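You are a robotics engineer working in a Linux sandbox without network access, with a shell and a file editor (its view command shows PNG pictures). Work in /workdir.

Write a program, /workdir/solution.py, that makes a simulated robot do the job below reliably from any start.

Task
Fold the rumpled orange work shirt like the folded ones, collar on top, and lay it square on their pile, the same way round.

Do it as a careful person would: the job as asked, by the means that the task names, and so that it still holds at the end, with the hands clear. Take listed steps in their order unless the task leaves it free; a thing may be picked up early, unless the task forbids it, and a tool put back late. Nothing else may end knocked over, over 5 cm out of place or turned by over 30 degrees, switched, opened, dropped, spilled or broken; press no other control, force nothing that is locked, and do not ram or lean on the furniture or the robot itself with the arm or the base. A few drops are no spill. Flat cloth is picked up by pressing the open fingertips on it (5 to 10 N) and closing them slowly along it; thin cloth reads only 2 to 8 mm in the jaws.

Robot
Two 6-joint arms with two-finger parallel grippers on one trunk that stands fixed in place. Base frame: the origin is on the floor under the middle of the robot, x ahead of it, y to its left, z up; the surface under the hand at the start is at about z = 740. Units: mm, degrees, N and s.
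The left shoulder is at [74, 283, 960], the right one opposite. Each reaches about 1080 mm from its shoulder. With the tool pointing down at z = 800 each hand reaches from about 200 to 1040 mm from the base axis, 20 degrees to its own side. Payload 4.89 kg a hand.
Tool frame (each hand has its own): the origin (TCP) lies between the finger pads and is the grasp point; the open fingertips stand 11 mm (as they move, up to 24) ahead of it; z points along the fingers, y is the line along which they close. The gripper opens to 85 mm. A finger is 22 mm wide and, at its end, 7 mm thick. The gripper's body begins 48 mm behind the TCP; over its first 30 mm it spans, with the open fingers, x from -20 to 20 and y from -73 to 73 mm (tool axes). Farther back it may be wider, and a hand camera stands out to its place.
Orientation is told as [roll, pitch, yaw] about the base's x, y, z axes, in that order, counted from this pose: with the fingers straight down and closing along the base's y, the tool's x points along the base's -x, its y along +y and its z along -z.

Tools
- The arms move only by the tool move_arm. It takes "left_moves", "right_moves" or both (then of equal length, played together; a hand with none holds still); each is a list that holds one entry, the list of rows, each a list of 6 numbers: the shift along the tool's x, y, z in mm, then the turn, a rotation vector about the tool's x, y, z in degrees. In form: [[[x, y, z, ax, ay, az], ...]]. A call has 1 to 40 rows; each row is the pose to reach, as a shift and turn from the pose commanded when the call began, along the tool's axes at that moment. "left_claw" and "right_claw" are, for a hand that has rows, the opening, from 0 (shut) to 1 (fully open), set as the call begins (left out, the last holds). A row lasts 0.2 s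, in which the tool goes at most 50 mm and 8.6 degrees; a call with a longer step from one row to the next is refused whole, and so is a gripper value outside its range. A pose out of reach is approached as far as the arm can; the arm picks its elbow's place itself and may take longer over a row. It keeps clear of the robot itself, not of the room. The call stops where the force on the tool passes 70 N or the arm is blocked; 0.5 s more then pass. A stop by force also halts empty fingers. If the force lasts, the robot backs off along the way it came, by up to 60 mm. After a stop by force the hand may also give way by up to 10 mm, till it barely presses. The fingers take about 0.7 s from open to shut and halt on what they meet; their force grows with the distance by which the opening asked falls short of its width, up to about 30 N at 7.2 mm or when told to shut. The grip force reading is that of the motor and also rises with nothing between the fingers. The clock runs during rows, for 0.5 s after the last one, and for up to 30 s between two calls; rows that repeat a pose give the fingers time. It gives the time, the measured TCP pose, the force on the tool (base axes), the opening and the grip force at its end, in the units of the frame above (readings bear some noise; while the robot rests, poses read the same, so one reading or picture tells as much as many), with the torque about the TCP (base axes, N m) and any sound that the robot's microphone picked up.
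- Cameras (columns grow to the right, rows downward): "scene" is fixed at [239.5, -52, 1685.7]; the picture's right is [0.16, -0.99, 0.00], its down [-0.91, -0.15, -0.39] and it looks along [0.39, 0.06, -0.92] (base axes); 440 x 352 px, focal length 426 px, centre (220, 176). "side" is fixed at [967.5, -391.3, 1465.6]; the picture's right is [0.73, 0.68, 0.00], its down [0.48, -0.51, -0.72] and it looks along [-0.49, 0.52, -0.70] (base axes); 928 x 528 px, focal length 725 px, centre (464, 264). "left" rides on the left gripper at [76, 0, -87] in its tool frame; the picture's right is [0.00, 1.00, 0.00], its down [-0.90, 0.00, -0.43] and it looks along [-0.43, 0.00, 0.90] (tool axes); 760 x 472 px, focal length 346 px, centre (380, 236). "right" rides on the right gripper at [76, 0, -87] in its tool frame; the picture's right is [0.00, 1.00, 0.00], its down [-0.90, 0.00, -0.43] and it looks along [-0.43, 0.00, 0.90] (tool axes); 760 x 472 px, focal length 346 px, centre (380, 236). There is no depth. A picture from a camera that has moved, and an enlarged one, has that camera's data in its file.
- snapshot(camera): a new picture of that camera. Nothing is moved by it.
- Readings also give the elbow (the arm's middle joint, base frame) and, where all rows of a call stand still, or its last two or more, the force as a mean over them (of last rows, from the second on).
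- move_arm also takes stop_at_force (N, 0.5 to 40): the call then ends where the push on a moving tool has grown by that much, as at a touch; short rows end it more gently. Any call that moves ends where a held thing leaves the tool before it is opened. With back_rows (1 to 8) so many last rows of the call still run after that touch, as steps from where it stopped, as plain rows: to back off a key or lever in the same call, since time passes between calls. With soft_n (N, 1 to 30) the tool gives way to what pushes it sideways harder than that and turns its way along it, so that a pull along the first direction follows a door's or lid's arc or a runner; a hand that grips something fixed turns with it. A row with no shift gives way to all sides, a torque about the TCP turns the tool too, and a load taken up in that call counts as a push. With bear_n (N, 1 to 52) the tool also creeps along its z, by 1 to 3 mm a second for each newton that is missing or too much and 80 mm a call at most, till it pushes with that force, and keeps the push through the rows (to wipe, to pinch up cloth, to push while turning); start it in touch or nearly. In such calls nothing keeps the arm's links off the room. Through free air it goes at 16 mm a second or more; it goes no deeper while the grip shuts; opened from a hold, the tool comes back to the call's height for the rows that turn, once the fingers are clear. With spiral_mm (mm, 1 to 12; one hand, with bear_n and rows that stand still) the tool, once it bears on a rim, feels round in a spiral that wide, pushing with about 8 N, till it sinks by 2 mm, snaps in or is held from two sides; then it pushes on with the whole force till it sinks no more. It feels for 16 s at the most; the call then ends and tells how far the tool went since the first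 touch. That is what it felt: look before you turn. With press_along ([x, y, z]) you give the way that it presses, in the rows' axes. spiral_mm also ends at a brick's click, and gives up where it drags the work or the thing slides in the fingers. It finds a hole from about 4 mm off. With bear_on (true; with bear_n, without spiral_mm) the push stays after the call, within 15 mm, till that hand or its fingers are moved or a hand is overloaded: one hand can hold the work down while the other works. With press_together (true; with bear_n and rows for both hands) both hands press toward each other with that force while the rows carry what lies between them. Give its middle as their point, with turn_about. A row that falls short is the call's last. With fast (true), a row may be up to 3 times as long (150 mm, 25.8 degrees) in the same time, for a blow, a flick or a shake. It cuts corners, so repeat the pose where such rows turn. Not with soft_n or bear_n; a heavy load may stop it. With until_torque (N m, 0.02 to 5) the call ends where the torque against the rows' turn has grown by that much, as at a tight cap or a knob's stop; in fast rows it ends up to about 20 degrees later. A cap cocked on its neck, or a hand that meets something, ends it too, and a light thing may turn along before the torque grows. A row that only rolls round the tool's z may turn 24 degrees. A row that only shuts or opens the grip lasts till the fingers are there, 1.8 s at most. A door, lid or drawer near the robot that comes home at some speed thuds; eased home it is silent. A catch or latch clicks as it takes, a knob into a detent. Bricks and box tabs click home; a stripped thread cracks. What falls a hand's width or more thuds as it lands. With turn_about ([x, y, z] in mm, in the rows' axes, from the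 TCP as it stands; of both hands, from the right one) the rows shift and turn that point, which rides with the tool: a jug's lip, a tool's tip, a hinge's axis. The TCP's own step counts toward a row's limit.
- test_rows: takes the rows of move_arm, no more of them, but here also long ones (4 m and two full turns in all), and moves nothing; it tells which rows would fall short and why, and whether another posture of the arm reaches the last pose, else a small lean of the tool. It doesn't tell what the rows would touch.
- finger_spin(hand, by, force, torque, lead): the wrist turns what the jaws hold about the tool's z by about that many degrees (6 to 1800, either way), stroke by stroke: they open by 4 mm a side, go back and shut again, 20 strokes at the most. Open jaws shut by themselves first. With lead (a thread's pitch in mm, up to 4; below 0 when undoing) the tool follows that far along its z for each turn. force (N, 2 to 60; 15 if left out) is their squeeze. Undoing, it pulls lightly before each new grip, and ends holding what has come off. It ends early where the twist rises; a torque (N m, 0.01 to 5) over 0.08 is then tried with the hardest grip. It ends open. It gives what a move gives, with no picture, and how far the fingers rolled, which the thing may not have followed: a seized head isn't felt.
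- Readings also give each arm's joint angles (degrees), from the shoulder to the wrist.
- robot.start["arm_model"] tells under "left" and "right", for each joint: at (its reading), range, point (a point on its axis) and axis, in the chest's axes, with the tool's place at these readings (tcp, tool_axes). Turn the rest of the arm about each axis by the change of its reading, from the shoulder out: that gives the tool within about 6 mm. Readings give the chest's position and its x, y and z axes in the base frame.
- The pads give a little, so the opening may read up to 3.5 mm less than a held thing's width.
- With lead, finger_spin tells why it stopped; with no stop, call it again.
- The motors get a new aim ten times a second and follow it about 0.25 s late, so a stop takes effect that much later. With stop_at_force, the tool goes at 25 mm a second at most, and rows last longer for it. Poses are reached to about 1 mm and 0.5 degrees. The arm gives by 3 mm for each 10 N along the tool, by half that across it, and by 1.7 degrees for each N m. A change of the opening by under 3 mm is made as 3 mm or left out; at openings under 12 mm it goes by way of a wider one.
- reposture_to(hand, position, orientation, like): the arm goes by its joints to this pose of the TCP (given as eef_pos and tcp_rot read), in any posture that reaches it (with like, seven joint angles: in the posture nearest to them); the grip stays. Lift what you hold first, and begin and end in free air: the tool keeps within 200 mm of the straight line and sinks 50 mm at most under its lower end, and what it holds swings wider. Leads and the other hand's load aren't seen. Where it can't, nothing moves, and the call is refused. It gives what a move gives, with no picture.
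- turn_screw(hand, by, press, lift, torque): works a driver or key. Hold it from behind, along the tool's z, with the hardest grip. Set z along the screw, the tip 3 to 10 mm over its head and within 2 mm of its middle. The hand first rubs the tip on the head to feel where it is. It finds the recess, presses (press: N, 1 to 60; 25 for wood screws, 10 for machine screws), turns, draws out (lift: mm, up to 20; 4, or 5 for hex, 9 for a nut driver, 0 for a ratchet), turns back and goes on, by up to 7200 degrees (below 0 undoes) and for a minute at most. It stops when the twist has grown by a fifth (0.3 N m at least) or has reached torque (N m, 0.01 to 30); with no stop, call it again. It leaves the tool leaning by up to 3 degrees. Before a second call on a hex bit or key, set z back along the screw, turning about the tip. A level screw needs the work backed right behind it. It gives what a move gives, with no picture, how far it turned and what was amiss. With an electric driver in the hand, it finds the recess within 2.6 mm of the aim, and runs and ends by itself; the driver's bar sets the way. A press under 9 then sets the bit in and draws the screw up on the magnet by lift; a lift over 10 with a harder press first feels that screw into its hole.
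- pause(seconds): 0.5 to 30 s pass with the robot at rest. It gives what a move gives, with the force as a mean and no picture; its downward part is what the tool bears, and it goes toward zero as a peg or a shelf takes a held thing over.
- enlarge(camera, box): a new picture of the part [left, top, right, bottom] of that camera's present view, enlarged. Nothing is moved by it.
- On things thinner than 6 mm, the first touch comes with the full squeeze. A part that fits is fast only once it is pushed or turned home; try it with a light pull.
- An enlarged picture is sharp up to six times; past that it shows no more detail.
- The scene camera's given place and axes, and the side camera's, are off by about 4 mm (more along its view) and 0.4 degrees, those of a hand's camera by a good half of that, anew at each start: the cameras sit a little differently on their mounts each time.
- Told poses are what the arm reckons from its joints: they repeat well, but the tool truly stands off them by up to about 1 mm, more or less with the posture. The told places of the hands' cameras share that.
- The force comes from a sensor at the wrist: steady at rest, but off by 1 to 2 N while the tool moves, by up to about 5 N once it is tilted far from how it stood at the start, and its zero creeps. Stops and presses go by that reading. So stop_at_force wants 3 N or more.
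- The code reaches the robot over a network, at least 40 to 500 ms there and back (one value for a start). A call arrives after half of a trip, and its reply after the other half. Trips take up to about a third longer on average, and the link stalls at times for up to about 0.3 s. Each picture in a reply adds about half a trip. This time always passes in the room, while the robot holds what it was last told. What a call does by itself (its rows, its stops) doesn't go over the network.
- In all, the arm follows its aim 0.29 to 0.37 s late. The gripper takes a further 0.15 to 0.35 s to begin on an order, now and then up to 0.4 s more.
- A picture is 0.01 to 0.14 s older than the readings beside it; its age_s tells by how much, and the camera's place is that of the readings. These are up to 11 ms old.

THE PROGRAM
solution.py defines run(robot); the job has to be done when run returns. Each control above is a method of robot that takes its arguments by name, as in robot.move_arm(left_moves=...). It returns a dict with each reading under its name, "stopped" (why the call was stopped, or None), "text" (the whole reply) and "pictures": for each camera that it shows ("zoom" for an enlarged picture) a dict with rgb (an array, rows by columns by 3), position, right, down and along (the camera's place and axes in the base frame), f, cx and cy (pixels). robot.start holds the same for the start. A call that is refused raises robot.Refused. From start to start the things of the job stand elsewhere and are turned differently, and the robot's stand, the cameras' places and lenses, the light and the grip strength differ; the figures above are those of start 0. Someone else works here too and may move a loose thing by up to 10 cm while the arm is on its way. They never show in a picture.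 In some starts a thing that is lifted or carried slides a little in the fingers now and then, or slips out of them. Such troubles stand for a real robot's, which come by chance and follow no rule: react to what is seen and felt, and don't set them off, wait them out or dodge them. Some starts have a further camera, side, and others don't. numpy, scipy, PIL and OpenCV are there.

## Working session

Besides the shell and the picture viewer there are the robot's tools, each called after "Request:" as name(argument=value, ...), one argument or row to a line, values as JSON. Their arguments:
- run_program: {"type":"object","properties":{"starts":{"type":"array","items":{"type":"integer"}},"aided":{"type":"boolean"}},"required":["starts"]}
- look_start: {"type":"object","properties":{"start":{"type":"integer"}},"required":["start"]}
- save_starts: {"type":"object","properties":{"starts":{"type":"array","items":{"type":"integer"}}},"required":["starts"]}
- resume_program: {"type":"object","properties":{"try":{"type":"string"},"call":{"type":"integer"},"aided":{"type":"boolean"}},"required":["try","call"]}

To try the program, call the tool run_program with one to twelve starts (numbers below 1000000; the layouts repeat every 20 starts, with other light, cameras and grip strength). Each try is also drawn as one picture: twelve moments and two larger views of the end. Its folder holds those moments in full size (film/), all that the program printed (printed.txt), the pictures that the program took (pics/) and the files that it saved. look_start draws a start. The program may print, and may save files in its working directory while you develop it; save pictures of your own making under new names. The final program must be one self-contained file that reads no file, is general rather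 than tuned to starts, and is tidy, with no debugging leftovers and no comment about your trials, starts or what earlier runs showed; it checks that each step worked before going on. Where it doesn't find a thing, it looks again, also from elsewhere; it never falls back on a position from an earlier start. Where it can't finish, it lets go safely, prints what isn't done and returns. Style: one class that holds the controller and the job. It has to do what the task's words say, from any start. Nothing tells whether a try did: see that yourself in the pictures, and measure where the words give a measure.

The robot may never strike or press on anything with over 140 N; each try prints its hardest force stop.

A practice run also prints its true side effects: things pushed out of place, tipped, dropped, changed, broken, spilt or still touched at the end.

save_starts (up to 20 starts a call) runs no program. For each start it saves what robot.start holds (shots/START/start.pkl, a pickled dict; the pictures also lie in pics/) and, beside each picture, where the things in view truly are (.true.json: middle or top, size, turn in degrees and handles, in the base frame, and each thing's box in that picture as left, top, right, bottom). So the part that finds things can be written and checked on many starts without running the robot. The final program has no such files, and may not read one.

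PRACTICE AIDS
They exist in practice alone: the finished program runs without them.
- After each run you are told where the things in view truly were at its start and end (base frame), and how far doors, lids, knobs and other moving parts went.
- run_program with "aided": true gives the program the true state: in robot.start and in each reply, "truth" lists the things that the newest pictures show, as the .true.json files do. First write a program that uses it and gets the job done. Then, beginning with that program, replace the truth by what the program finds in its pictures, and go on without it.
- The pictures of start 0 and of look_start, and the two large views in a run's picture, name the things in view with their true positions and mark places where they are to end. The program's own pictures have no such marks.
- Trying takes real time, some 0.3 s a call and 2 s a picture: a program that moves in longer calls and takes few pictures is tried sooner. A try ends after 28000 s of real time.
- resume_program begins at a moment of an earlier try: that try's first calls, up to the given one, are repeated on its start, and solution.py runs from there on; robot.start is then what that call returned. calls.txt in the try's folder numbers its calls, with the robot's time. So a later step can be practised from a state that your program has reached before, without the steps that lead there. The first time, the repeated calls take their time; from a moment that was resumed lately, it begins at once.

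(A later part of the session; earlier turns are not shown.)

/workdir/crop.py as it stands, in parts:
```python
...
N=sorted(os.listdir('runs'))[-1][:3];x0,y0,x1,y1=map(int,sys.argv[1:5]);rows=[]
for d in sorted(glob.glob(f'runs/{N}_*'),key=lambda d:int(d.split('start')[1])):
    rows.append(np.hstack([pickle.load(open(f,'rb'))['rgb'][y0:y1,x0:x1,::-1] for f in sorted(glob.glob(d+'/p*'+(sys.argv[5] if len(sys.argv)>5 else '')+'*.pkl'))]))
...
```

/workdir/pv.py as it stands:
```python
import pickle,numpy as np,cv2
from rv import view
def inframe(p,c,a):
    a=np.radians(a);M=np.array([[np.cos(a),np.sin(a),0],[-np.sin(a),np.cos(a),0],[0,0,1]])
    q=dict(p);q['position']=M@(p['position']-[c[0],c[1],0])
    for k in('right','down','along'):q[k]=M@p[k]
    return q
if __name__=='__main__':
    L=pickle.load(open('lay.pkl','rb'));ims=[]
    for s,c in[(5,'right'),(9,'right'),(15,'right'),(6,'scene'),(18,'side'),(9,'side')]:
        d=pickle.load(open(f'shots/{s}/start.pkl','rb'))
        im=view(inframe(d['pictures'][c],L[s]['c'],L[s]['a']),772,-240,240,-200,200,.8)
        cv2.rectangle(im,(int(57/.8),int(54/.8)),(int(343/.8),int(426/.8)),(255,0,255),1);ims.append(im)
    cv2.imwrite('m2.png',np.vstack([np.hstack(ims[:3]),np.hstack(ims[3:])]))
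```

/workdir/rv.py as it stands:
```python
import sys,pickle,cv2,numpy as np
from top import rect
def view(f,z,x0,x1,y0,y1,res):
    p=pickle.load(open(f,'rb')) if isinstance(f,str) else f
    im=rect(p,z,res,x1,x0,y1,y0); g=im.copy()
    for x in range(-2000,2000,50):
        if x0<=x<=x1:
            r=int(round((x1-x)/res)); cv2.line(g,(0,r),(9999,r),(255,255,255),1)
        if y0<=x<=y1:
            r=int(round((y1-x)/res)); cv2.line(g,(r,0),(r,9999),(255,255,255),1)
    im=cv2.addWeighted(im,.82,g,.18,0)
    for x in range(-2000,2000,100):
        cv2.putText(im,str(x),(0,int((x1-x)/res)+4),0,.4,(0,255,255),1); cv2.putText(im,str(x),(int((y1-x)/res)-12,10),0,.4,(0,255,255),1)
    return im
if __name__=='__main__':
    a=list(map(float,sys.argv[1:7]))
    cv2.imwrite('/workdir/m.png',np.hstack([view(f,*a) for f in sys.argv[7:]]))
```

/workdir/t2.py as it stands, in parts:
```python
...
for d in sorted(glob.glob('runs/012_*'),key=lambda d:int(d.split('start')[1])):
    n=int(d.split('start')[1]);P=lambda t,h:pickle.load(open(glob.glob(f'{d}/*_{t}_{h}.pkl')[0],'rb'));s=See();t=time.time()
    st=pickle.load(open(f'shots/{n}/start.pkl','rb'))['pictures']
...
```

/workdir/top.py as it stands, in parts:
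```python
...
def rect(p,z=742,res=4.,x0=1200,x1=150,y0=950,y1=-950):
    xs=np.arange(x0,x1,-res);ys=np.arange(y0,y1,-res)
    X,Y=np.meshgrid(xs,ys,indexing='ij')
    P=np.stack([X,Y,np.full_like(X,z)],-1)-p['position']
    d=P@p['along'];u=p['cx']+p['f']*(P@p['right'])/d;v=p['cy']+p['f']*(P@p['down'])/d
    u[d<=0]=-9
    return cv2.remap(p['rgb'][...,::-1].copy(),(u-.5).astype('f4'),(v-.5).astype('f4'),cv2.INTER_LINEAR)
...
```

Request:
run_program(
  starts=[0,9,10,22,23,38,45,47,59],
  aided=true,
)

```text
start 0: the program ran to its end; ended at 62 s after 34 calls; force stops 0; side effects: work shirt is still touched; picture: runs/014_start0/film.png
truly, at the start (base frame, mm): orange work shirt middle [629.0, 27.0, 759.0], its own corners (two of the hem, then the upper outer ends) [[885.0, 308.0, 742.0], [886.0, -183.0, 742.0], [582.0, -128.0, 741.0], [421.0, 181.0, 741.0]], the middle of its top edge [500.0, -132.0, 747.0], 52% lying open; folded work shirt middle [710.0, -471.0, 769.0], turned -97.0 degrees; folded work shirt middle [715.0, -471.0, 749.0], turned -99.0 degrees
truly, at the end (base frame, mm): orange work shirt middle [815.0, -69.0, 935.0], its own corners (two of the hem, then the upper outer ends) [[851.0, 178.0, 784.0], [808.0, 179.0, 742.0], [777.0, -334.0, 819.0], [847.0, -166.0, 1080.0]], the middle of its top edge [829.0, -195.0, 1160.0], 14% lying open
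   pile 0.88 [ 706. -470.] -6.5 edge 218.0
[pinch1] t=19.2 real=110 | [872,275,743] o=4.0 g=30 | [878,-155,743] o=5.1 g=4
   taut [0.  2.1 3. ] 10
[laid1] t=34.4 real=344 | [811,513,752] o=3.6 g=30 | [366,514,760] o=2.9 g=30
   flat [609. 536.] -88.7 aside 14.0 misfit 1.9 len 609 w [470. 474. 466.]
   T top_z=780 own_corners=[[811,499,775],[397,501,749],[394,23,655],[953,89,741]] neck=[636,-101,742]
[pinch2] t=50.6 real=477 | [753,522,745] o=6.8 g=9 | [780,-48,743] o=4.8 g=8
  TEXT 62.3 ['stopped in row 3 (left hand): the held thing left the tool; the commanded pose is now the measured one']
FAIL lost tauten

start 9: the program ran to its end; ended at 110 s after 51 calls; force stops 0; side effects: none; picture: runs/014_start9/film.png
truly, at the start (base frame, mm): orange work shirt middle [469.0, 8.0, 759.0], its own corners (two of the hem, then the upper outer ends) [[781.0, 226.0, 742.0], [674.0, -253.0, 742.0], [389.0, -133.0, 741.0], [300.0, 204.0, 741.0]], the middle of its top edge [308.0, -119.0, 747.0], 52% lying open; folded work shirt middle [417.0, -513.0, 769.0], turned -92.0 degrees; folded work shirt middle [423.0, -512.0, 749.0], turned -94.0 degrees
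truly, at the end (base frame, mm): orange work shirt middle [399.0, -506.0, 781.0], its own corners (two of the hem, then the upper outer ends) [[497.0, -326.0, 742.0], [490.0, -669.0, 748.0], [508.0, -601.0, 784.0], [542.0, -338.0, 743.0]], the middle of its top edge [579.0, -526.0, 781.0], 38% lying open
   pile 0.9 [ 416. -514.] -1.0 edge 192.0
[pinch1] t=20.9 real=112 | [766,198,744] o=4.9 g=10 | [673,-224,743] o=3.2 g=34
   taut [0.2 2.9] 3
[laid1] t=36.0 real=339 | [811,513,751] o=4.1 g=8 | [374,517,760] o=3.2 g=34
   flat [604. 544.] -94.1 aside 18.0 misfit 2.1 len 623 w [467. 473. 461.]
   T top_z=765 own_corners=[[814,486,759],[399,510,746],[335,37,741],[919,14,743]] neck=[576,-97,742]
[pinch2] t=55.4 real=503 | [746,520,746] o=6.7 g=19 | [721,-64,743] o=3.5 g=35
   taut [-0.8 -0.2  0.4  1.5  3.3] 40
[laid2] t=73.8 real=696 | [719,522,754] o=6.4 g=19 | [721,-82,754] o=3.5 g=35
   T top_z=766 own_corners=[[661,485,741],[485,493,742],[643,35,741],[549,6,745]] neck=[598,-106,742]
   strip [585. 558.] -89.0 band 331 2.1 len 687 w [294. 296. 298. 286. 294.] mid [ 6.  1. -3. -2.  4.] collar [-2.   3.3]
   pile 0.9 [ 414. -516.] -1.5 edge 192.0
[pinch3] t=93.4 real=800 | [704,249,746] o=3.5 g=35 | [480,247,747] o=6.4 g=22
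[over] t=98.9 real=874 | [304,-393,1181] o=3.5 g=35 | [298,-631,1184] o=5.2 g=35
   T top_z=1201 own_corners=[[263,-313,883],[243,-690,906],[296,-590,912],[296,-399,869]] neck=[289,-519,844]
[laid3] t=103.1 real=935 | [259,-393,806] o=3.2 g=35 | [249,-634,807] o=4.9 g=35
   T top_z=817 own_corners=[[497,-326,742],[490,-669,748],[508,-601,784],[542,-338,743]] neck=[579,-526,781]

start 10: the program ran to its end; ended at 61 s after 32 calls; force stops 0; side effects: work shirt is still touched; picture: runs/014_start10/film.png
truly, at the start (base frame, mm): orange work shirt middle [636.0, -46.0, 759.0], its own corners (two of the hem, then the upper outer ends) [[938.0, 186.0, 742.0], [853.0, -297.0, 742.0], [564.0, -190.0, 741.0], [458.0, 142.0, 741.0]], the middle of its top edge [482.0, -180.0, 747.0], 52% lying open; folded work shirt middle [751.0, -522.0, 769.0], turned -85.0 degrees; folded work shirt middle [754.0, -513.0, 749.0], turned -88.0 degrees
truly, at the end (base frame, mm): orange work shirt middle [812.0, -62.0, 928.0], its own corners (two of the hem, then the upper outer ends) [[927.0, 87.0, 742.0], [797.0, 197.0, 742.0], [748.0, -295.0, 802.0], [864.0, -164.0, 1074.0]], the middle of its top edge [815.0, -191.0, 1148.0], 16% lying open
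   pile 0.88 [ 748. -522.] 4.5 edge 216.0
[pinch1] t=18.5 real=63 | [923,156,743] o=4.0 g=38 | [852,-269,743] o=3.6 g=38
   taut [0.5 3.3] 3
[laid1] t=33.1 real=263 | [808,517,752] o=3.3 g=38 | [371,518,759] o=3.3 g=38
   flat [602. 552.] -89.7 aside -22.0 misfit 2.5 len 628 w [460. 450. 424.]
   T top_z=769 own_corners=[[818,495,752],[391,505,747],[390,44,594],[900,72,743]] neck=[582,-92,742]
[pinch2] t=50.0 real=390 | [745,532,745] o=7.9 g=6 | [726,-57,743] o=4.3 g=8
  TEXT 61.2 ['stopped in row 3 (left hand): the held thing left the tool; the commanded pose is now the measured one']
FAIL lost tauten

start 22: the program ran to its end; ended at 101 s after 54 calls; force stops 0; side effects: none; picture: runs/014_start22/film.png
truly, at the start (base frame, mm): orange work shirt middle [598.0, 104.0, 759.0], its own corners (two of the hem, then the upper outer ends) [[903.0, 332.0, 742.0], [812.0, -150.0, 742.0], [524.0, -40.0, 741.0], [423.0, 294.0, 741.0]], the middle of its top edge [442.0, -29.0, 747.0], 52% lying open; folded work shirt middle [750.0, -348.0, 769.0], turned -104.0 degrees; folded work shirt middle [753.0, -340.0, 749.0], turned -107.0 degrees
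truly, at the end (base frame, mm): orange work shirt middle [736.0, -348.0, 788.0], its own corners (two of the hem, then the upper outer ends) [[887.0, -299.0, 785.0], [804.0, -530.0, 759.0], [815.0, -450.0, 782.0], [863.0, -369.0, 783.0]], the middle of its top edge [922.0, -390.0, 781.0], 35% lying open
   pile 0.87 [ 748. -348.] -14.0 edge 218.0
[pinch1] t=16.7 real=53 | [888,305,744] o=3.6 g=33 | [809,-122,744] o=4.8 g=33
   taut [0.3 2.4 3. ] 13
[laid1] t=32.6 real=377 | [813,518,752] o=3.2 g=32 | [365,520,759] o=3.6 g=33
   flat [595. 540.] -89.4 aside -46.0 misfit 3.4 len 622 w [446. 434. 424.]
   T top_z=774 own_corners=[[827,534,754],[408,525,756],[395,41,573],[881,60,741]] neck=[558,-111,742]
[pinch2] t=47.1 real=482 | [738,504,744] o=4.1 g=32 | [697,-79,743] o=3.6 g=33
   taut [-0.   1.   1.1  1.3  1.6  3.3  4.6] 58
[laid2] t=66.5 real=678 | [721,539,754] o=4.1 g=32 | [719,-85,754] o=3.6 g=32
   T top_z=765 own_corners=[[650,559,742],[490,561,742],[630,32,741],[534,11,746]] neck=[612,-106,742]
   strip [595. 554.] -89.8 band 320 1.2 len 681 w [296. 298. 292. 292. 294.] mid [ 1. -1.  2. -1.  3.] collar [14.   3.7]
   pile 0.89 [ 747. -346.] -14.5 edge 218.0
[pinch3] t=86.9 real=785 | [715,255,746] o=6.9 g=19 | [488,256,747] o=6.4 g=22
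[over] t=92.5 real=861 | [674,-202,1181] o=6.4 g=18 | [611,-434,1185] o=5.6 g=20
   T top_z=1207 own_corners=[[655,-232,889],[599,-447,894],[602,-377,922],[650,-307,906]] neck=[649,-303,844]
[laid3] t=96.4 real=925 | [625,-188,806] o=5.2 g=33 | [562,-424,808] o=5.6 g=21
   T top_z=813 own_corners=[[887,-299,785],[804,-530,759],[815,-450,782],[863,-369,783]] neck=[922,-390,781]

start 23: the program ran to its end; ended at 107 s after 53 calls; force stops 0; side effects: none; picture: runs/014_start23/film.png
truly, at the start (base frame, mm): orange work shirt middle [665.0, 62.0, 759.0], its own corners (two of the hem, then the upper outer ends) [[965.0, 296.0, 742.0], [884.0, -188.0, 742.0], [593.0, -83.0, 741.0], [486.0, 249.0, 741.0]], the middle of its top edge [512.0, -74.0, 747.0], 52% lying open; folded work shirt middle [774.0, -449.0, 769.0], turned -98.0 degrees; folded work shirt middle [778.0, -448.0, 749.0], turned -101.0 degrees
truly, at the end (base frame, mm): orange work shirt middle [751.0, -476.0, 791.0], its own corners (two of the hem, then the upper outer ends) [[820.0, -319.0, 780.0], [876.0, -591.0, 788.0], [883.0, -496.0, 780.0], [868.0, -309.0, 746.0]], the middle of its top edge [907.0, -602.0, 774.0], 31% lying open
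   pile 0.89 [ 772. -449.] -8.0 edge 244.0
[pinch1] t=19.5 real=75 | [955,267,743] o=4.3 g=34 | [881,-158,742] o=3.1 g=34
   taut [-0.5  2.3] 2
[laid1] t=34.3 real=312 | [811,514,751] o=3.1 g=34 | [372,516,761] o=3.1 g=34
   flat [624. 555.] -91.0 aside 64.0 misfit 6.0 len 583 w [382. 368. 362.]
   T top_z=764 own_corners=[[810,545,757],[397,537,660],[432,61,496],[881,11,749]] neck=[527,-101,742]
[pinch2] t=52.5 real=456 | [768,536,744] o=4.8 g=4 | [822,-9,742] o=4.8 g=4
   taut [-0.   0.6  1.   1.3  2.2  3.7  5.5] 54
[laid2] t=72.5 real=666 | [721,513,754] o=2.9 g=34 | [720,-70,755] o=3.1 g=34
   T top_z=772 own_corners=[[755,508,742],[565,533,742],[646,77,741],[698,-71,742]] neck=[457,-91,742]
   strip [613. 539.] -91.7 band 331 7.7 len 664 w [292. 294. 278. 264. 282.] mid [-4.  2. -2. -4.  5.] collar [-12.    6.1]
   pile 0.9 [ 770. -449.] -8.5 edge 244.0
[pinch3] t=91.2 real=763 | [716,225,744] o=4.0 g=34 | [500,232,747] o=7.6 g=27
[over] t=96.8 real=835 | [557,-302,1179] o=3.6 g=34 | [525,-529,1181] o=6.5 g=24
   T top_z=1202 own_corners=[[531,-278,919],[524,-533,846],[540,-439,871],[601,-292,920]] neck=[577,-552,852]
  CLEAR (174, 'cam', 'tool') row 9/10 D 809 795 q5 79 low 71 own 261 q6 126.0 114.0
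[laid3] t=100.5 real=892 | [629,-309,808] o=3.6 g=33 | [595,-542,807] o=6.5 g=24
   T top_z=821 own_corners=[[820,-319,780],[876,-591,788],[883,-496,780],[868,-309,746]] neck=[907,-602,774]

start 38: the program ran to its end; ended at 36 s after 19 calls; force stops 0; side effects: work shirt is still touched; picture: runs/014_start38/film.png
truly, at the start (base frame, mm): orange work shirt middle [466.0, 215.0, 759.0], its own corners (two of the hem, then the upper outer ends) [[762.0, 454.0, 742.0], [689.0, -31.0, 742.0], [397.0, 69.0, 741.0], [284.0, 399.0, 741.0]], the middle of its top edge [315.0, 77.0, 747.0], 52% lying open; folded work shirt middle [565.0, -294.0, 769.0], turned -80.0 degrees; folded work shirt middle [567.0, -281.0, 749.0], turned -83.0 degrees
truly, at the end (base frame, mm): orange work shirt middle [890.0, 333.0, 1034.0], its own corners (two of the hem, then the upper outer ends) [[841.0, 351.0, 1495.0], [892.0, 194.0, 1067.0], [890.0, 255.0, 741.0], [903.0, 442.0, 929.0]], the middle of its top edge [906.0, 391.0, 788.0], 8% lying open
   pile 0.88 [ 556. -294.] 9.5 edge 186.0
[pinch1] t=21.4 real=104 | [750,425,744] o=4.9 g=6 | [680,1,743] o=4.3 g=5
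   taut [0.1 0.6 1.2 1.7 2.4] 40
  TEXT 35.8 ['stopped in row 18 (right hand): the held thing left the tool; the commanded pose is now the measured one']
FAIL lost hang

start 45: the program ran to its end; ended at 104 s after 53 calls; force stops 0; side effects: none; picture: runs/014_start45/film.png
truly, at the start (base frame, mm): orange work shirt middle [525.0, 53.0, 759.0], its own corners (two of the hem, then the upper outer ends) [[815.0, 299.0, 742.0], [754.0, -188.0, 742.0], [459.0, -95.0, 741.0], [338.0, 232.0, 741.0]], the middle of its top edge [377.0, -90.0, 747.0], 52% lying open; folded work shirt middle [491.0, -420.0, 769.0], turned -97.0 degrees; folded work shirt middle [496.0, -421.0, 749.0], turned -99.0 degrees
truly, at the end (base frame, mm): orange work shirt middle [477.0, -416.0, 789.0], its own corners (two of the hem, then the upper outer ends) [[605.0, -291.0, 784.0], [567.0, -552.0, 789.0], [579.0, -469.0, 785.0], [601.0, -397.0, 782.0]], the middle of its top edge [668.0, -438.0, 781.0], 35% lying open
   pile 0.89 [ 488. -417.] -6.0 edge 240.0
[pinch1] t=18.4 real=114 | [805,270,743] o=5.6 g=4 | [750,-158,743] o=6.4 g=9
   taut [-0.2  1.7  3.4] 8
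[laid1] t=34.0 real=334 | [810,515,751] o=2.8 g=22 | [369,516,760] o=4.0 g=22
   flat [595. 535.] -92.1 aside 8.0 misfit 2.0 len 620 w [478. 474. 468.]
   T top_z=768 own_corners=[[814,500,755],[366,502,747],[362,17,746],[902,62,741]] neck=[576,-104,742]
[pinch2] t=48.7 real=448 | [738,517,745] o=4.8 g=22 | [724,-65,743] o=3.6 g=22
   taut [-0.5  0.5  0.7  2.   3.2  5.4] 42
[laid2] t=67.5 real=656 | [721,526,755] o=4.4 g=22 | [718,-83,755] o=3.6 g=21
   T top_z=767 own_corners=[[688,500,742],[516,540,742],[631,20,743],[550,9,751]] neck=[594,-110,742]
   strip [591. 536.] -89.0 band 304 0.5 len 663 w [284. 284. 288. 290. 284.] mid [ 6.  0. -2. -0.  3.] collar [-6.   2.7]
   pile 0.9 [ 490. -418.] -7.0 edge 240.0
[pinch3] t=87.9 real=782 | [710,254,746] o=7.6 g=18 | [489,252,747] o=8.4 g=11
[over] t=94.3 real=857 | [396,-286,1182] o=6.8 g=16 | [368,-520,1185] o=7.2 g=8
   T top_z=1206 own_corners=[[394,-265,905],[353,-500,903],[390,-451,919],[384,-367,907]] neck=[397,-411,839]
[laid3] t=97.7 real=912 | [346,-281,808] o=6.8 g=16 | [318,-517,807] o=7.2 g=8
   T top_z=820 own_corners=[[605,-291,784],[567,-552,789],[579,-469,785],[601,-397,782]] neck=[668,-438,781]

start 47: the program ran to its end; ended at 102 s after 52 calls; force stops 0; side effects: none; picture: runs/014_start47/film.png
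truly, at the start (base frame, mm): orange work shirt middle [607.0, -21.0, 759.0], its own corners (two of the hem, then the upper outer ends) [[895.0, 227.0, 742.0], [837.0, -260.0, 742.0], [542.0, -169.0, 741.0], [419.0, 157.0, 741.0]], the middle of its top edge [460.0, -164.0, 747.0], 52% lying open; folded work shirt middle [702.0, -536.0, 769.0], turned -78.0 degrees; folded work shirt middle [704.0, -526.0, 749.0], turned -81.0 degrees
truly, at the end (base frame, mm): orange work shirt middle [689.0, -550.0, 789.0], its own corners (two of the hem, then the upper outer ends) [[771.0, -384.0, 787.0], [811.0, -701.0, 756.0], [828.0, -591.0, 781.0], [780.0, -508.0, 786.0]], the middle of its top edge [879.0, -499.0, 781.0], 34% lying open
   pile 0.87 [ 697. -535.] 11.5 edge 216.0
[pinch1] t=18.6 real=69 | [884,198,743] o=4.0 g=40 | [831,-230,743] o=3.2 g=40
   taut [-0.1  2.2  3.4] 6
[laid1] t=34.1 real=286 | [809,514,750] o=3.6 g=40 | [369,517,759] o=2.9 g=40
   flat [604. 543.] -90.2 aside -44.0 misfit 2.1 len 626 w [454. 444. 418.]
   T top_z=768 own_corners=[[816,498,758],[379,502,734],[389,56,575],[895,51,741]] neck=[558,-97,742]
[pinch2] t=50.7 real=429 | [748,522,745] o=6.4 g=12 | [701,-65,743] o=6.0 g=5
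   taut [-0.1  1.1  1.7  2.5  4.7] 35
[laid2] t=67.7 real=617 | [718,526,755] o=6.4 g=12 | [719,-86,754] o=3.2 g=40
   T top_z=765 own_corners=[[675,492,742],[500,500,741],[645,24,741],[548,16,746]] neck=[610,-108,742]
   strip [592. 539.] -89.2 band 306 -1.1 len 666 w [292. 288. 288. 292. 298.] mid [ 4. -0. -0. -1.  2.] collar [10.   3.4]
   pile 0.89 [ 699. -535.] 11.5 edge 216.0
[pinch3] t=87.3 real=732 | [710,256,746] o=6.4 g=27 | [492,253,746] o=5.2 g=27
[over] t=92.7 real=800 | [565,-442,1184] o=5.6 g=25 | [617,-673,1179] o=4.8 g=26
   T top_z=1211 own_corners=[[583,-431,909],[615,-699,903],[592,-610,901],[593,-519,931]] neck=[606,-515,845]
  CLEAR (143, 'w1', 'upper') row 9/10 D 811 791 q5 78 low 71 own 281 q6 156.0 146.0
[laid3] t=96.4 real=860 | [520,-452,808] o=4.8 g=40 | [566,-686,806] o=4.8 g=26
   T top_z=820 own_corners=[[771,-384,787],[811,-701,756],[828,-591,781],[780,-508,786]] neck=[879,-499,781]

start 59: the program ran to its end; ended at 102 s after 53 calls; force stops 0; side effects: none; picture: runs/014_start59/film.png
truly, at the start (base frame, mm): orange work shirt middle [671.0, -4.0, 759.0], its own corners (two of the hem, then the upper outer ends) [[960.0, 243.0, 742.0], [901.0, -244.0, 742.0], [606.0, -152.0, 741.0], [483.0, 175.0, 741.0]], the middle of its top edge [524.0, -146.0, 747.0], 52% lying open; folded work shirt middle [693.0, -502.0, 769.0], turned -101.0 degrees; folded work shirt middle [697.0, -498.0, 749.0], turned -103.0 degrees
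truly, at the end (base frame, mm): orange work shirt middle [677.0, -513.0, 789.0], its own corners (two of the hem, then the upper outer ends) [[826.0, -401.0, 783.0], [760.0, -667.0, 775.0], [797.0, -577.0, 784.0], [768.0, -448.0, 790.0]], the middle of its top edge [853.0, -534.0, 781.0], 34% lying open
   pile 0.88 [ 692. -503.] -10.5 edge 248.0
[pinch1] t=20.2 real=88 | [948,217,743] o=7.2 g=5 | [898,-217,743] o=4.3 g=9
   taut [0.2 2.4 4.1] 6
[laid1] t=35.6 real=274 | [811,512,750] o=3.2 g=28 | [369,518,759] o=4.0 g=8
   flat [631. 546.] -90.1 aside -52.0 misfit 2.7 len 620 w [404. 392. 368.]
   T top_z=778 own_corners=[[802,548,778],[403,513,687],[439,51,535],[864,21,753]] neck=[577,-91,742]
[pinch2] t=49.8 real=374 | [774,529,745] o=5.6 g=21 | [721,-53,743] o=3.6 g=28
   taut [0.9 1.4 1.6 2.4 3.9 5.3] 48
[laid2] t=69.3 real=594 | [720,526,754] o=5.6 g=20 | [718,-85,754] o=3.6 g=28
   T top_z=771 own_corners=[[756,534,742],[540,513,742],[657,-9,741],[549,28,747]] neck=[601,-118,742]
   strip [594. 542.] -89.7 band 325 -2.8 len 685 w [288. 286. 282. 286. 292.] mid [14.  0. -3.  0.  3.] collar [6.  3.4]
   pile 0.9 [ 692. -503.] -11.0 edge 248.0
[pinch3] t=87.2 real=713 | [707,238,746] o=5.2 g=28 | [494,238,747] o=5.9 g=22
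[over] t=92.6 real=780 | [508,-353,1182] o=4.9 g=28 | [463,-576,1180] o=5.2 g=21
   T top_z=1205 own_corners=[[520,-329,885],[460,-591,891],[455,-503,883],[466,-388,943]] neck=[486,-445,846]
  CLEAR (173, 'cam', 'tool') row 9/10 D 810 752 q5 79 low 71 own 230 q6 128.0 122.0
[laid3] t=96.1 real=839 | [559,-359,806] o=4.3 g=28 | [514,-586,807] o=5.2 g=20
   T top_z=822 own_corners=[[826,-401,783],[760,-667,775],[797,-577,784],[768,-448,790]] neck=[853,-534,781]
```

```bash
cd /workdir && cat > all.py <<'E'
# one row per start: flat, strip, end (pile frame)
import cv2,numpy as np,glob,sys,os,pickle
from rv import view
from top import rect
from pv import inframe
L=pickle.load(open('lay.pkl','rb'))
N=sys.argv[1] if len(sys.argv)>1 and sys.argv[1]!='-' else sorted(os.listdir('runs'))[-1][:3]
tags=sys.argv[2].split(',') if len(sys.argv)>2 else ['flat','strip','end'];cols=int(sys.argv[3]) if len(sys.argv)>3 else 2
Hh=int(sys.argv[4]) if len(sys.argv)>4 else 300
F=np.array([(-178,-139),(145,-139),(160,-85),(174,-72),(156,-35),(156,35),(174,72),(160,85),(145,139),(-178,139)],float)
ims=[]
for d in sorted(glob.glob(f'runs/{N}_*'),key=lambda d:int(d.split('start')[1])):
    n=int(d.split('start')[1]);row=[]
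    ld=lambda t,h:pickle.load(open(sorted(glob.glob(f'{d}/*_{t}_{h}.pkl'))[-1],'rb'))
    for t in tags:
        try:
            if t=='end':
                res=480/Hh;im=rect(inframe(ld(t,'right'),L[n%20]['c'],L[n%20]['a']),795,res,240,-240,210,-210)
                cv2.polylines(im,[(([210,240]-F[:,::-1])/res).astype('i4')],True,(255,255,0),1)
            else:
                l,r=ld(t,'left'),ld(t,'right');x=l['position'][0]+l['along'][0]*600;res=740/Hh;a=370 if t=='flat' else 190;z=742 if t=='flat' else 750;cut=l['position'][1]-310
                im=np.hstack([rect(l,z,res,x+a,x-a,cut+390,cut),rect(r,z,res,x+a,x-a,cut,cut-(400 if t=='flat' else 380))])
                if t=='strip': im=np.rot90(im).copy();im=cv2.resize(im,(int(im.shape[1]*Hh/im.shape[0]),Hh))
        except IndexError: im=np.zeros((Hh,100,3),'u1')
        row.append(cv2.resize(im,(im.shape[1],Hh)))
    im=np.hstack(row);cv2.putText(im,str(n),(4,22),0,.7,(255,255,255),2);ims.append(im)
w=max(i.shape[1] for i in ims);ims=[np.pad(i,((0,2),(0,w+4-i.shape[1]),(0,0))) for i in ims]
while len(ims)%cols: ims.append(ims[0]*0)
cv2.imwrite('m.png',np.vstack([np.hstack(ims[i:i+cols]) for i in range(0,len(ims),cols)]))
E
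python3 all.py
```

```text
(no output)
```

View /workdir/m.png

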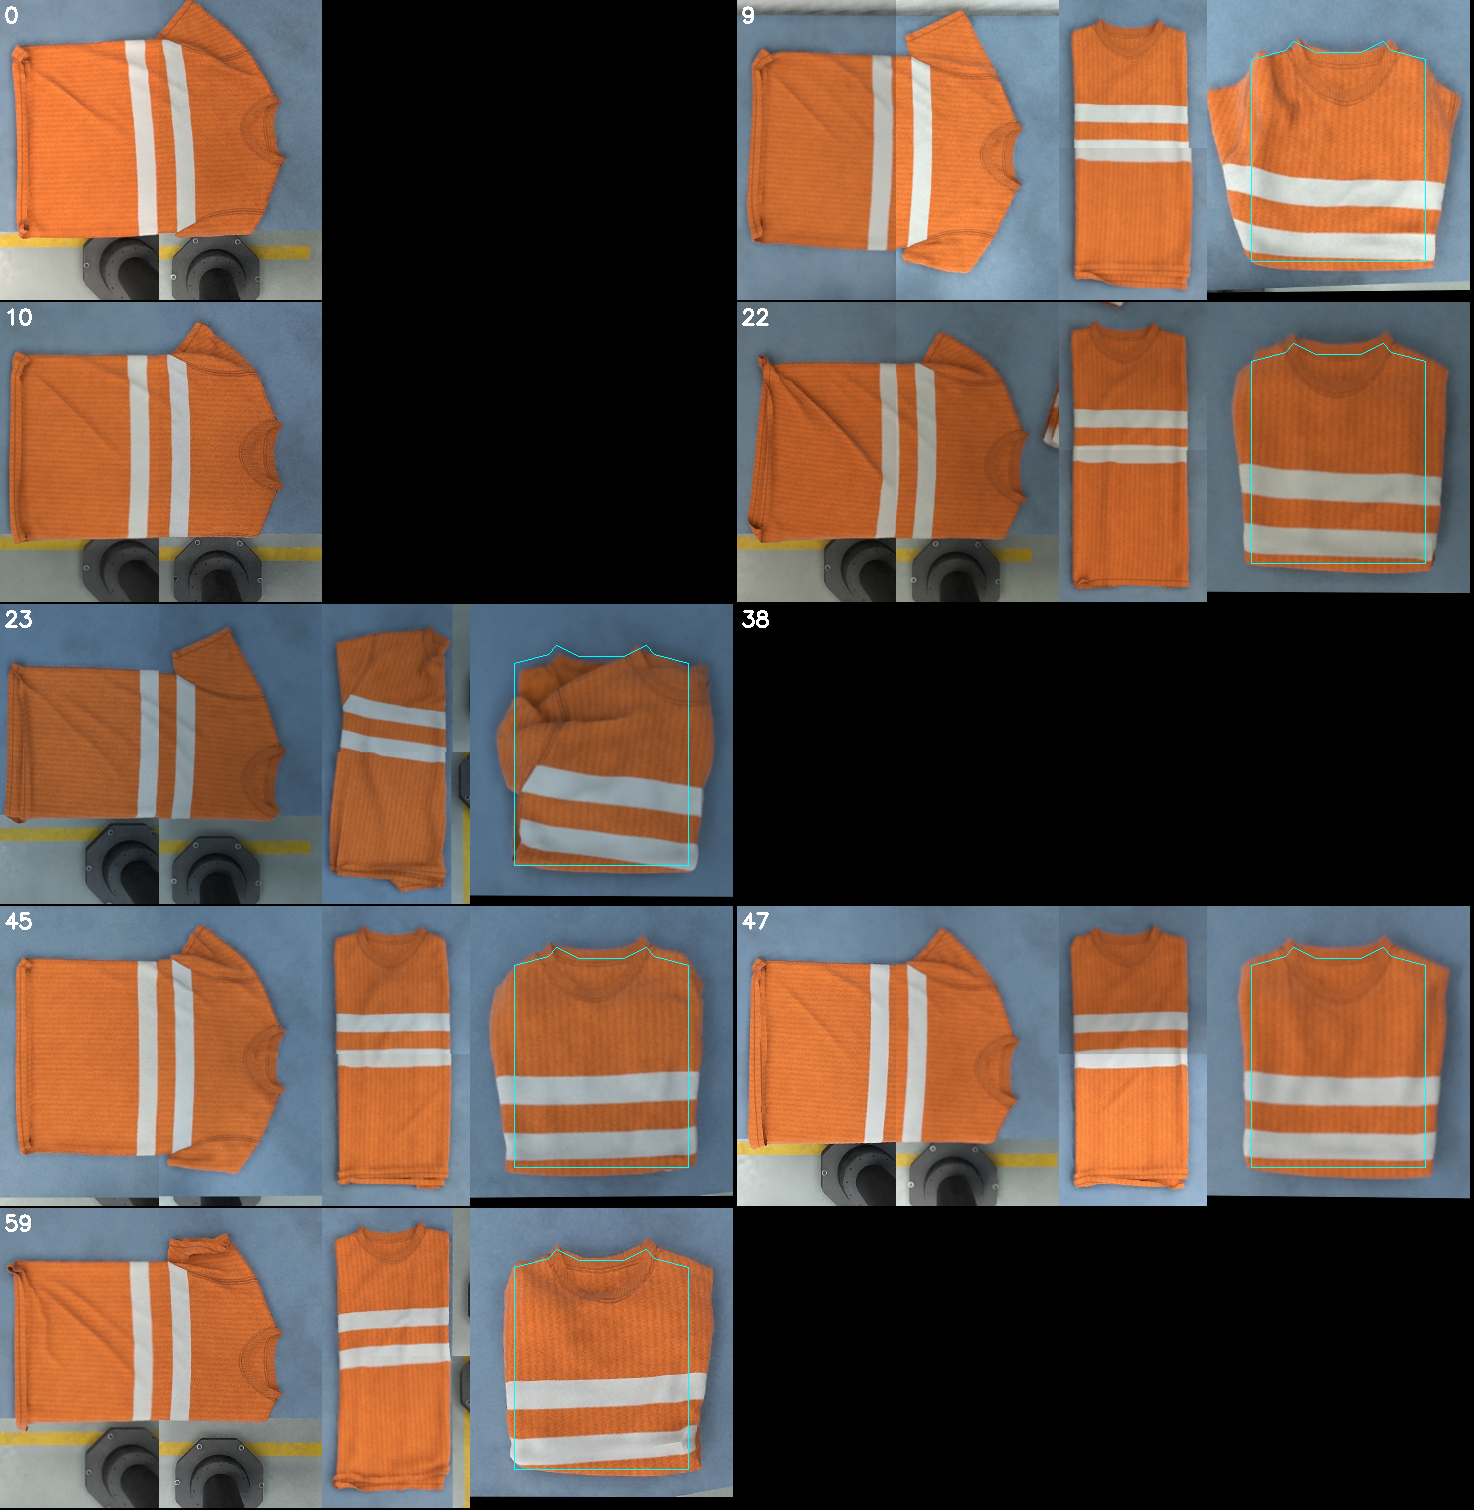

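```bash
cd /workdir && ls && cat mk.sh && cat dev/arm.py
```

```text
all.py
chain.py
crop.py
dev
dry.py
last.sh
lay.pkl
lay.py
m.png
m2.png
mk.sh
mont.py
o3.txt
opt.py
pics
pv.py
runs
rv.py
sheet.py
shots
solution.py
start0
t1.py
t2.py
t3.py
t4.py
t5.py
top.py
two.py
#!/bin/bash
cd /workdir; cat dev/arm.py dev/see.py dev/job.py dev/hooks.py dev/$1.py > solution.py; date
import numpy as np
import cv2
from scipy.spatial.transform import Rotation

HANDS = ("left", "right")
SIDE = {"left": 1, "right": -1}
ARM_BASE = {"left": np.array([60.0, 420.0, 960.0]), "right": np.array([60.0, -420.0, 960.0])}
TOOL_DOWN = np.diag([-1.0, 1.0, -1.0])
TIP = 23.5
ROW = 0.2
TABLE = 740.0


def heading(degrees):
    return np.array([np.cos(np.radians(degrees)), np.sin(np.radians(degrees))])


def bearing(vector):
    return np.degrees(np.arctan2(vector[1], vector[0]))


class Arm:
    def __init__(self, robot):
        self.robot = robot
        self.reading = robot.start
        self.yaw = {h: float(robot.start[h + "_tcp_rot"][2]) for h in HANDS}

    def pose(self, hand):
        turn = Rotation.from_euler("xyz", self.reading[hand + "_tcp_rot"], degrees=True)
        return np.array(self.reading[hand + "_eef_pos"], float), turn.as_matrix() @ TOOL_DOWN

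    def state(self, hand):
        tcp, axes = self.pose(hand)
        z = axes[:, 2]
        lean = heading(bearing(z)) * np.degrees(np.arccos(np.clip(-z[2], -1, 1)))
        yaw = bearing(-(self.axes(0, lean) @ TOOL_DOWN).T @ axes[:, 0])
        yaw = self.yaw[hand] + (yaw - self.yaw[hand] + 180) % 360 - 180
        return np.r_[tcp + TIP * z, yaw, lean]

    @staticmethod
    def axes(yaw, lean):
        tilt = Rotation.from_rotvec([lean[1], -lean[0], 0], degrees=True)
        return (tilt * Rotation.from_euler("z", yaw, degrees=True)).as_matrix() @ TOOL_DOWN

    @staticmethod
    def stretch(hand, tip, leans):
        tilt = np.radians(np.linalg.norm(leans, axis=1, keepdims=True))
        z = np.c_[np.radians(leans) * np.sinc(tilt / np.pi), -np.cos(tilt)]
        wrist = tip - 266 * z - ARM_BASE[hand]
        offset = 134 * SIDE[hand]
        pan = np.arctan2(wrist[:, 1], wrist[:, 0]) + np.arcsin(np.clip(offset / np.hypot(*wrist[:, :2].T), -1, 1))
        normal = np.c_[-np.sin(pan), np.cos(pan), 0 * pan]
        link = np.cross(z, normal)
        link /= np.linalg.norm(link, axis=1, keepdims=True)
        return np.linalg.norm(wrist - 100 * link + offset * normal, axis=1)

    def reachable(self, hand, states):
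        states = np.array(states, float)
        out = np.array([heading(bearing(s[:3] - ARM_BASE[hand])) for s in states])
        steps = np.arange(95.0)
        extra = []
        for s, way in zip(states, out):
            stretch = self.stretch(hand, s[:3], s[4:] + steps[:, None] * way)
            extra.append(np.argmax(stretch <= max(795, stretch.min() + 5)))
        index = np.arange(len(states))
        extra = (np.array(extra) - 7 * np.abs(index[:, None] - index)).max(axis=1)
        states[:, 4:] += extra[:, None] * out
        return states

    def call(self, rows, claw=None, **options):
        for hand, moves in rows.items():
            options[hand + "_moves"] = [moves]
            if claw is not None:
                options[hand + "_claw"] = float(claw)
        self.reading = self.robot.move_arm(**options)

    def play(self, tracks, claw=None):
        poses = {}
        for hand, states in tracks.items():
            axes = self.pose(hand)[1]
            poses[hand] = []
            for s in self.reachable(hand, states):
                turn = Rotation.from_matrix(axes.T @ self.axes(s[3], s[4:])).as_rotvec()
                turn *= min(1, np.radians(20) / max(np.linalg.norm(turn), 1e-9))
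                axes = axes @ Rotation.from_rotvec(turn).as_matrix()
                poses[hand].append((s[:3] - TIP * axes[:, 2], axes))
            self.yaw[hand] = states[-1][3]
        self.check(poses)
        for first in range(0, len(states), 40):
            rows = {}
            for hand, track in poses.items():
                tcp, axes = self.pose(hand)
                rows[hand] = [np.r_[axes.T @ (p - tcp), Rotation.from_matrix(axes.T @ r).as_rotvec(degrees=True)].tolist()
                              for p, r in track[first:first + 40]]
            self.call(rows, claw, fast=True)
            if self.reading["stopped"]:
                break

    @staticmethod
    def sample(keys):
        times = np.cumsum([k[0] for k in keys])
        values = np.array([k[1] for k in keys], float)
        at = np.arange(ROW, times[-1] + 0.95 * ROW, ROW)
        return np.stack([np.interp(at, times, column) for column in values.T], axis=1)

    def travel(self, ways, speed=350, claw=None):
        ways = {h: np.array([self.state(h)] + [np.r_[s, 0, 0][:6] for s in way]) for h, way in ways.items()}
        steps = np.array([np.diff(way, axis=0) for way in ways.values()])
        seconds = np.maximum(np.linalg.norm(steps[..., :3], axis=2) / speed, np.linalg.norm(steps[..., 3:], axis=2) / 65)
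        seconds = np.r_[0, np.ceil(seconds.max(axis=0) / ROW + 1e-6) * ROW]
        self.play({h: self.sample(list(zip(seconds, way))) for h, way in ways.items()}, claw)

    def carry(self, keys):
        """keys: (seconds, (left state, right state))"""
        self.play({h: self.sample([(0, self.state(h))] + [(t, pair[i]) for t, pair in keys]) for i, h in enumerate(HANDS)})

    def rest(self, hands, rows=1, claw=None, **options):
        self.call({h: [[0.0] * 6] * rows for h in hands}, claw, **options)

    def touch_state(self, hand, spot, yaw, height, tilt=0.0):
        """fingertips at spot; leaning only about the closing line"""
        along = heading(yaw)
        outward = np.sign(along @ (spot - ARM_BASE[hand][:2]))
        tilts = tilt + outward * np.arange(46.0)
        stretch = self.stretch(hand, np.r_[spot, TABLE], tilts[:, None] * along)
        tilt = tilts[np.argmax(stretch <= max(792, stretch.min() + 1))]
        edge = 8 * np.clip(tilt / 10, -1, 1)
        return np.r_[spot + edge * along, TABLE + height + 11 * abs(np.sin(np.radians(tilt))), yaw, tilt * along]

    def pinch(self, grips, claw=0.4, press=7, thick=2):
        at = lambda height: {h: [self.touch_state(h, g[0], g[1], height, *g[2:])] for h, g in grips.items()}
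        self.travel({h: at(thick + 50)[h] + at(thick + 14)[h] for h in grips}, 250, claw)
        self.travel(at(thick - 0.5), 30)
        down = (-self.pose(next(iter(grips)))[1][2]).tolist()
        self.rest(grips, bear_n=press, press_along=down)
        self.rest(grips, claw=0, bear_n=press, press_along=down)
```

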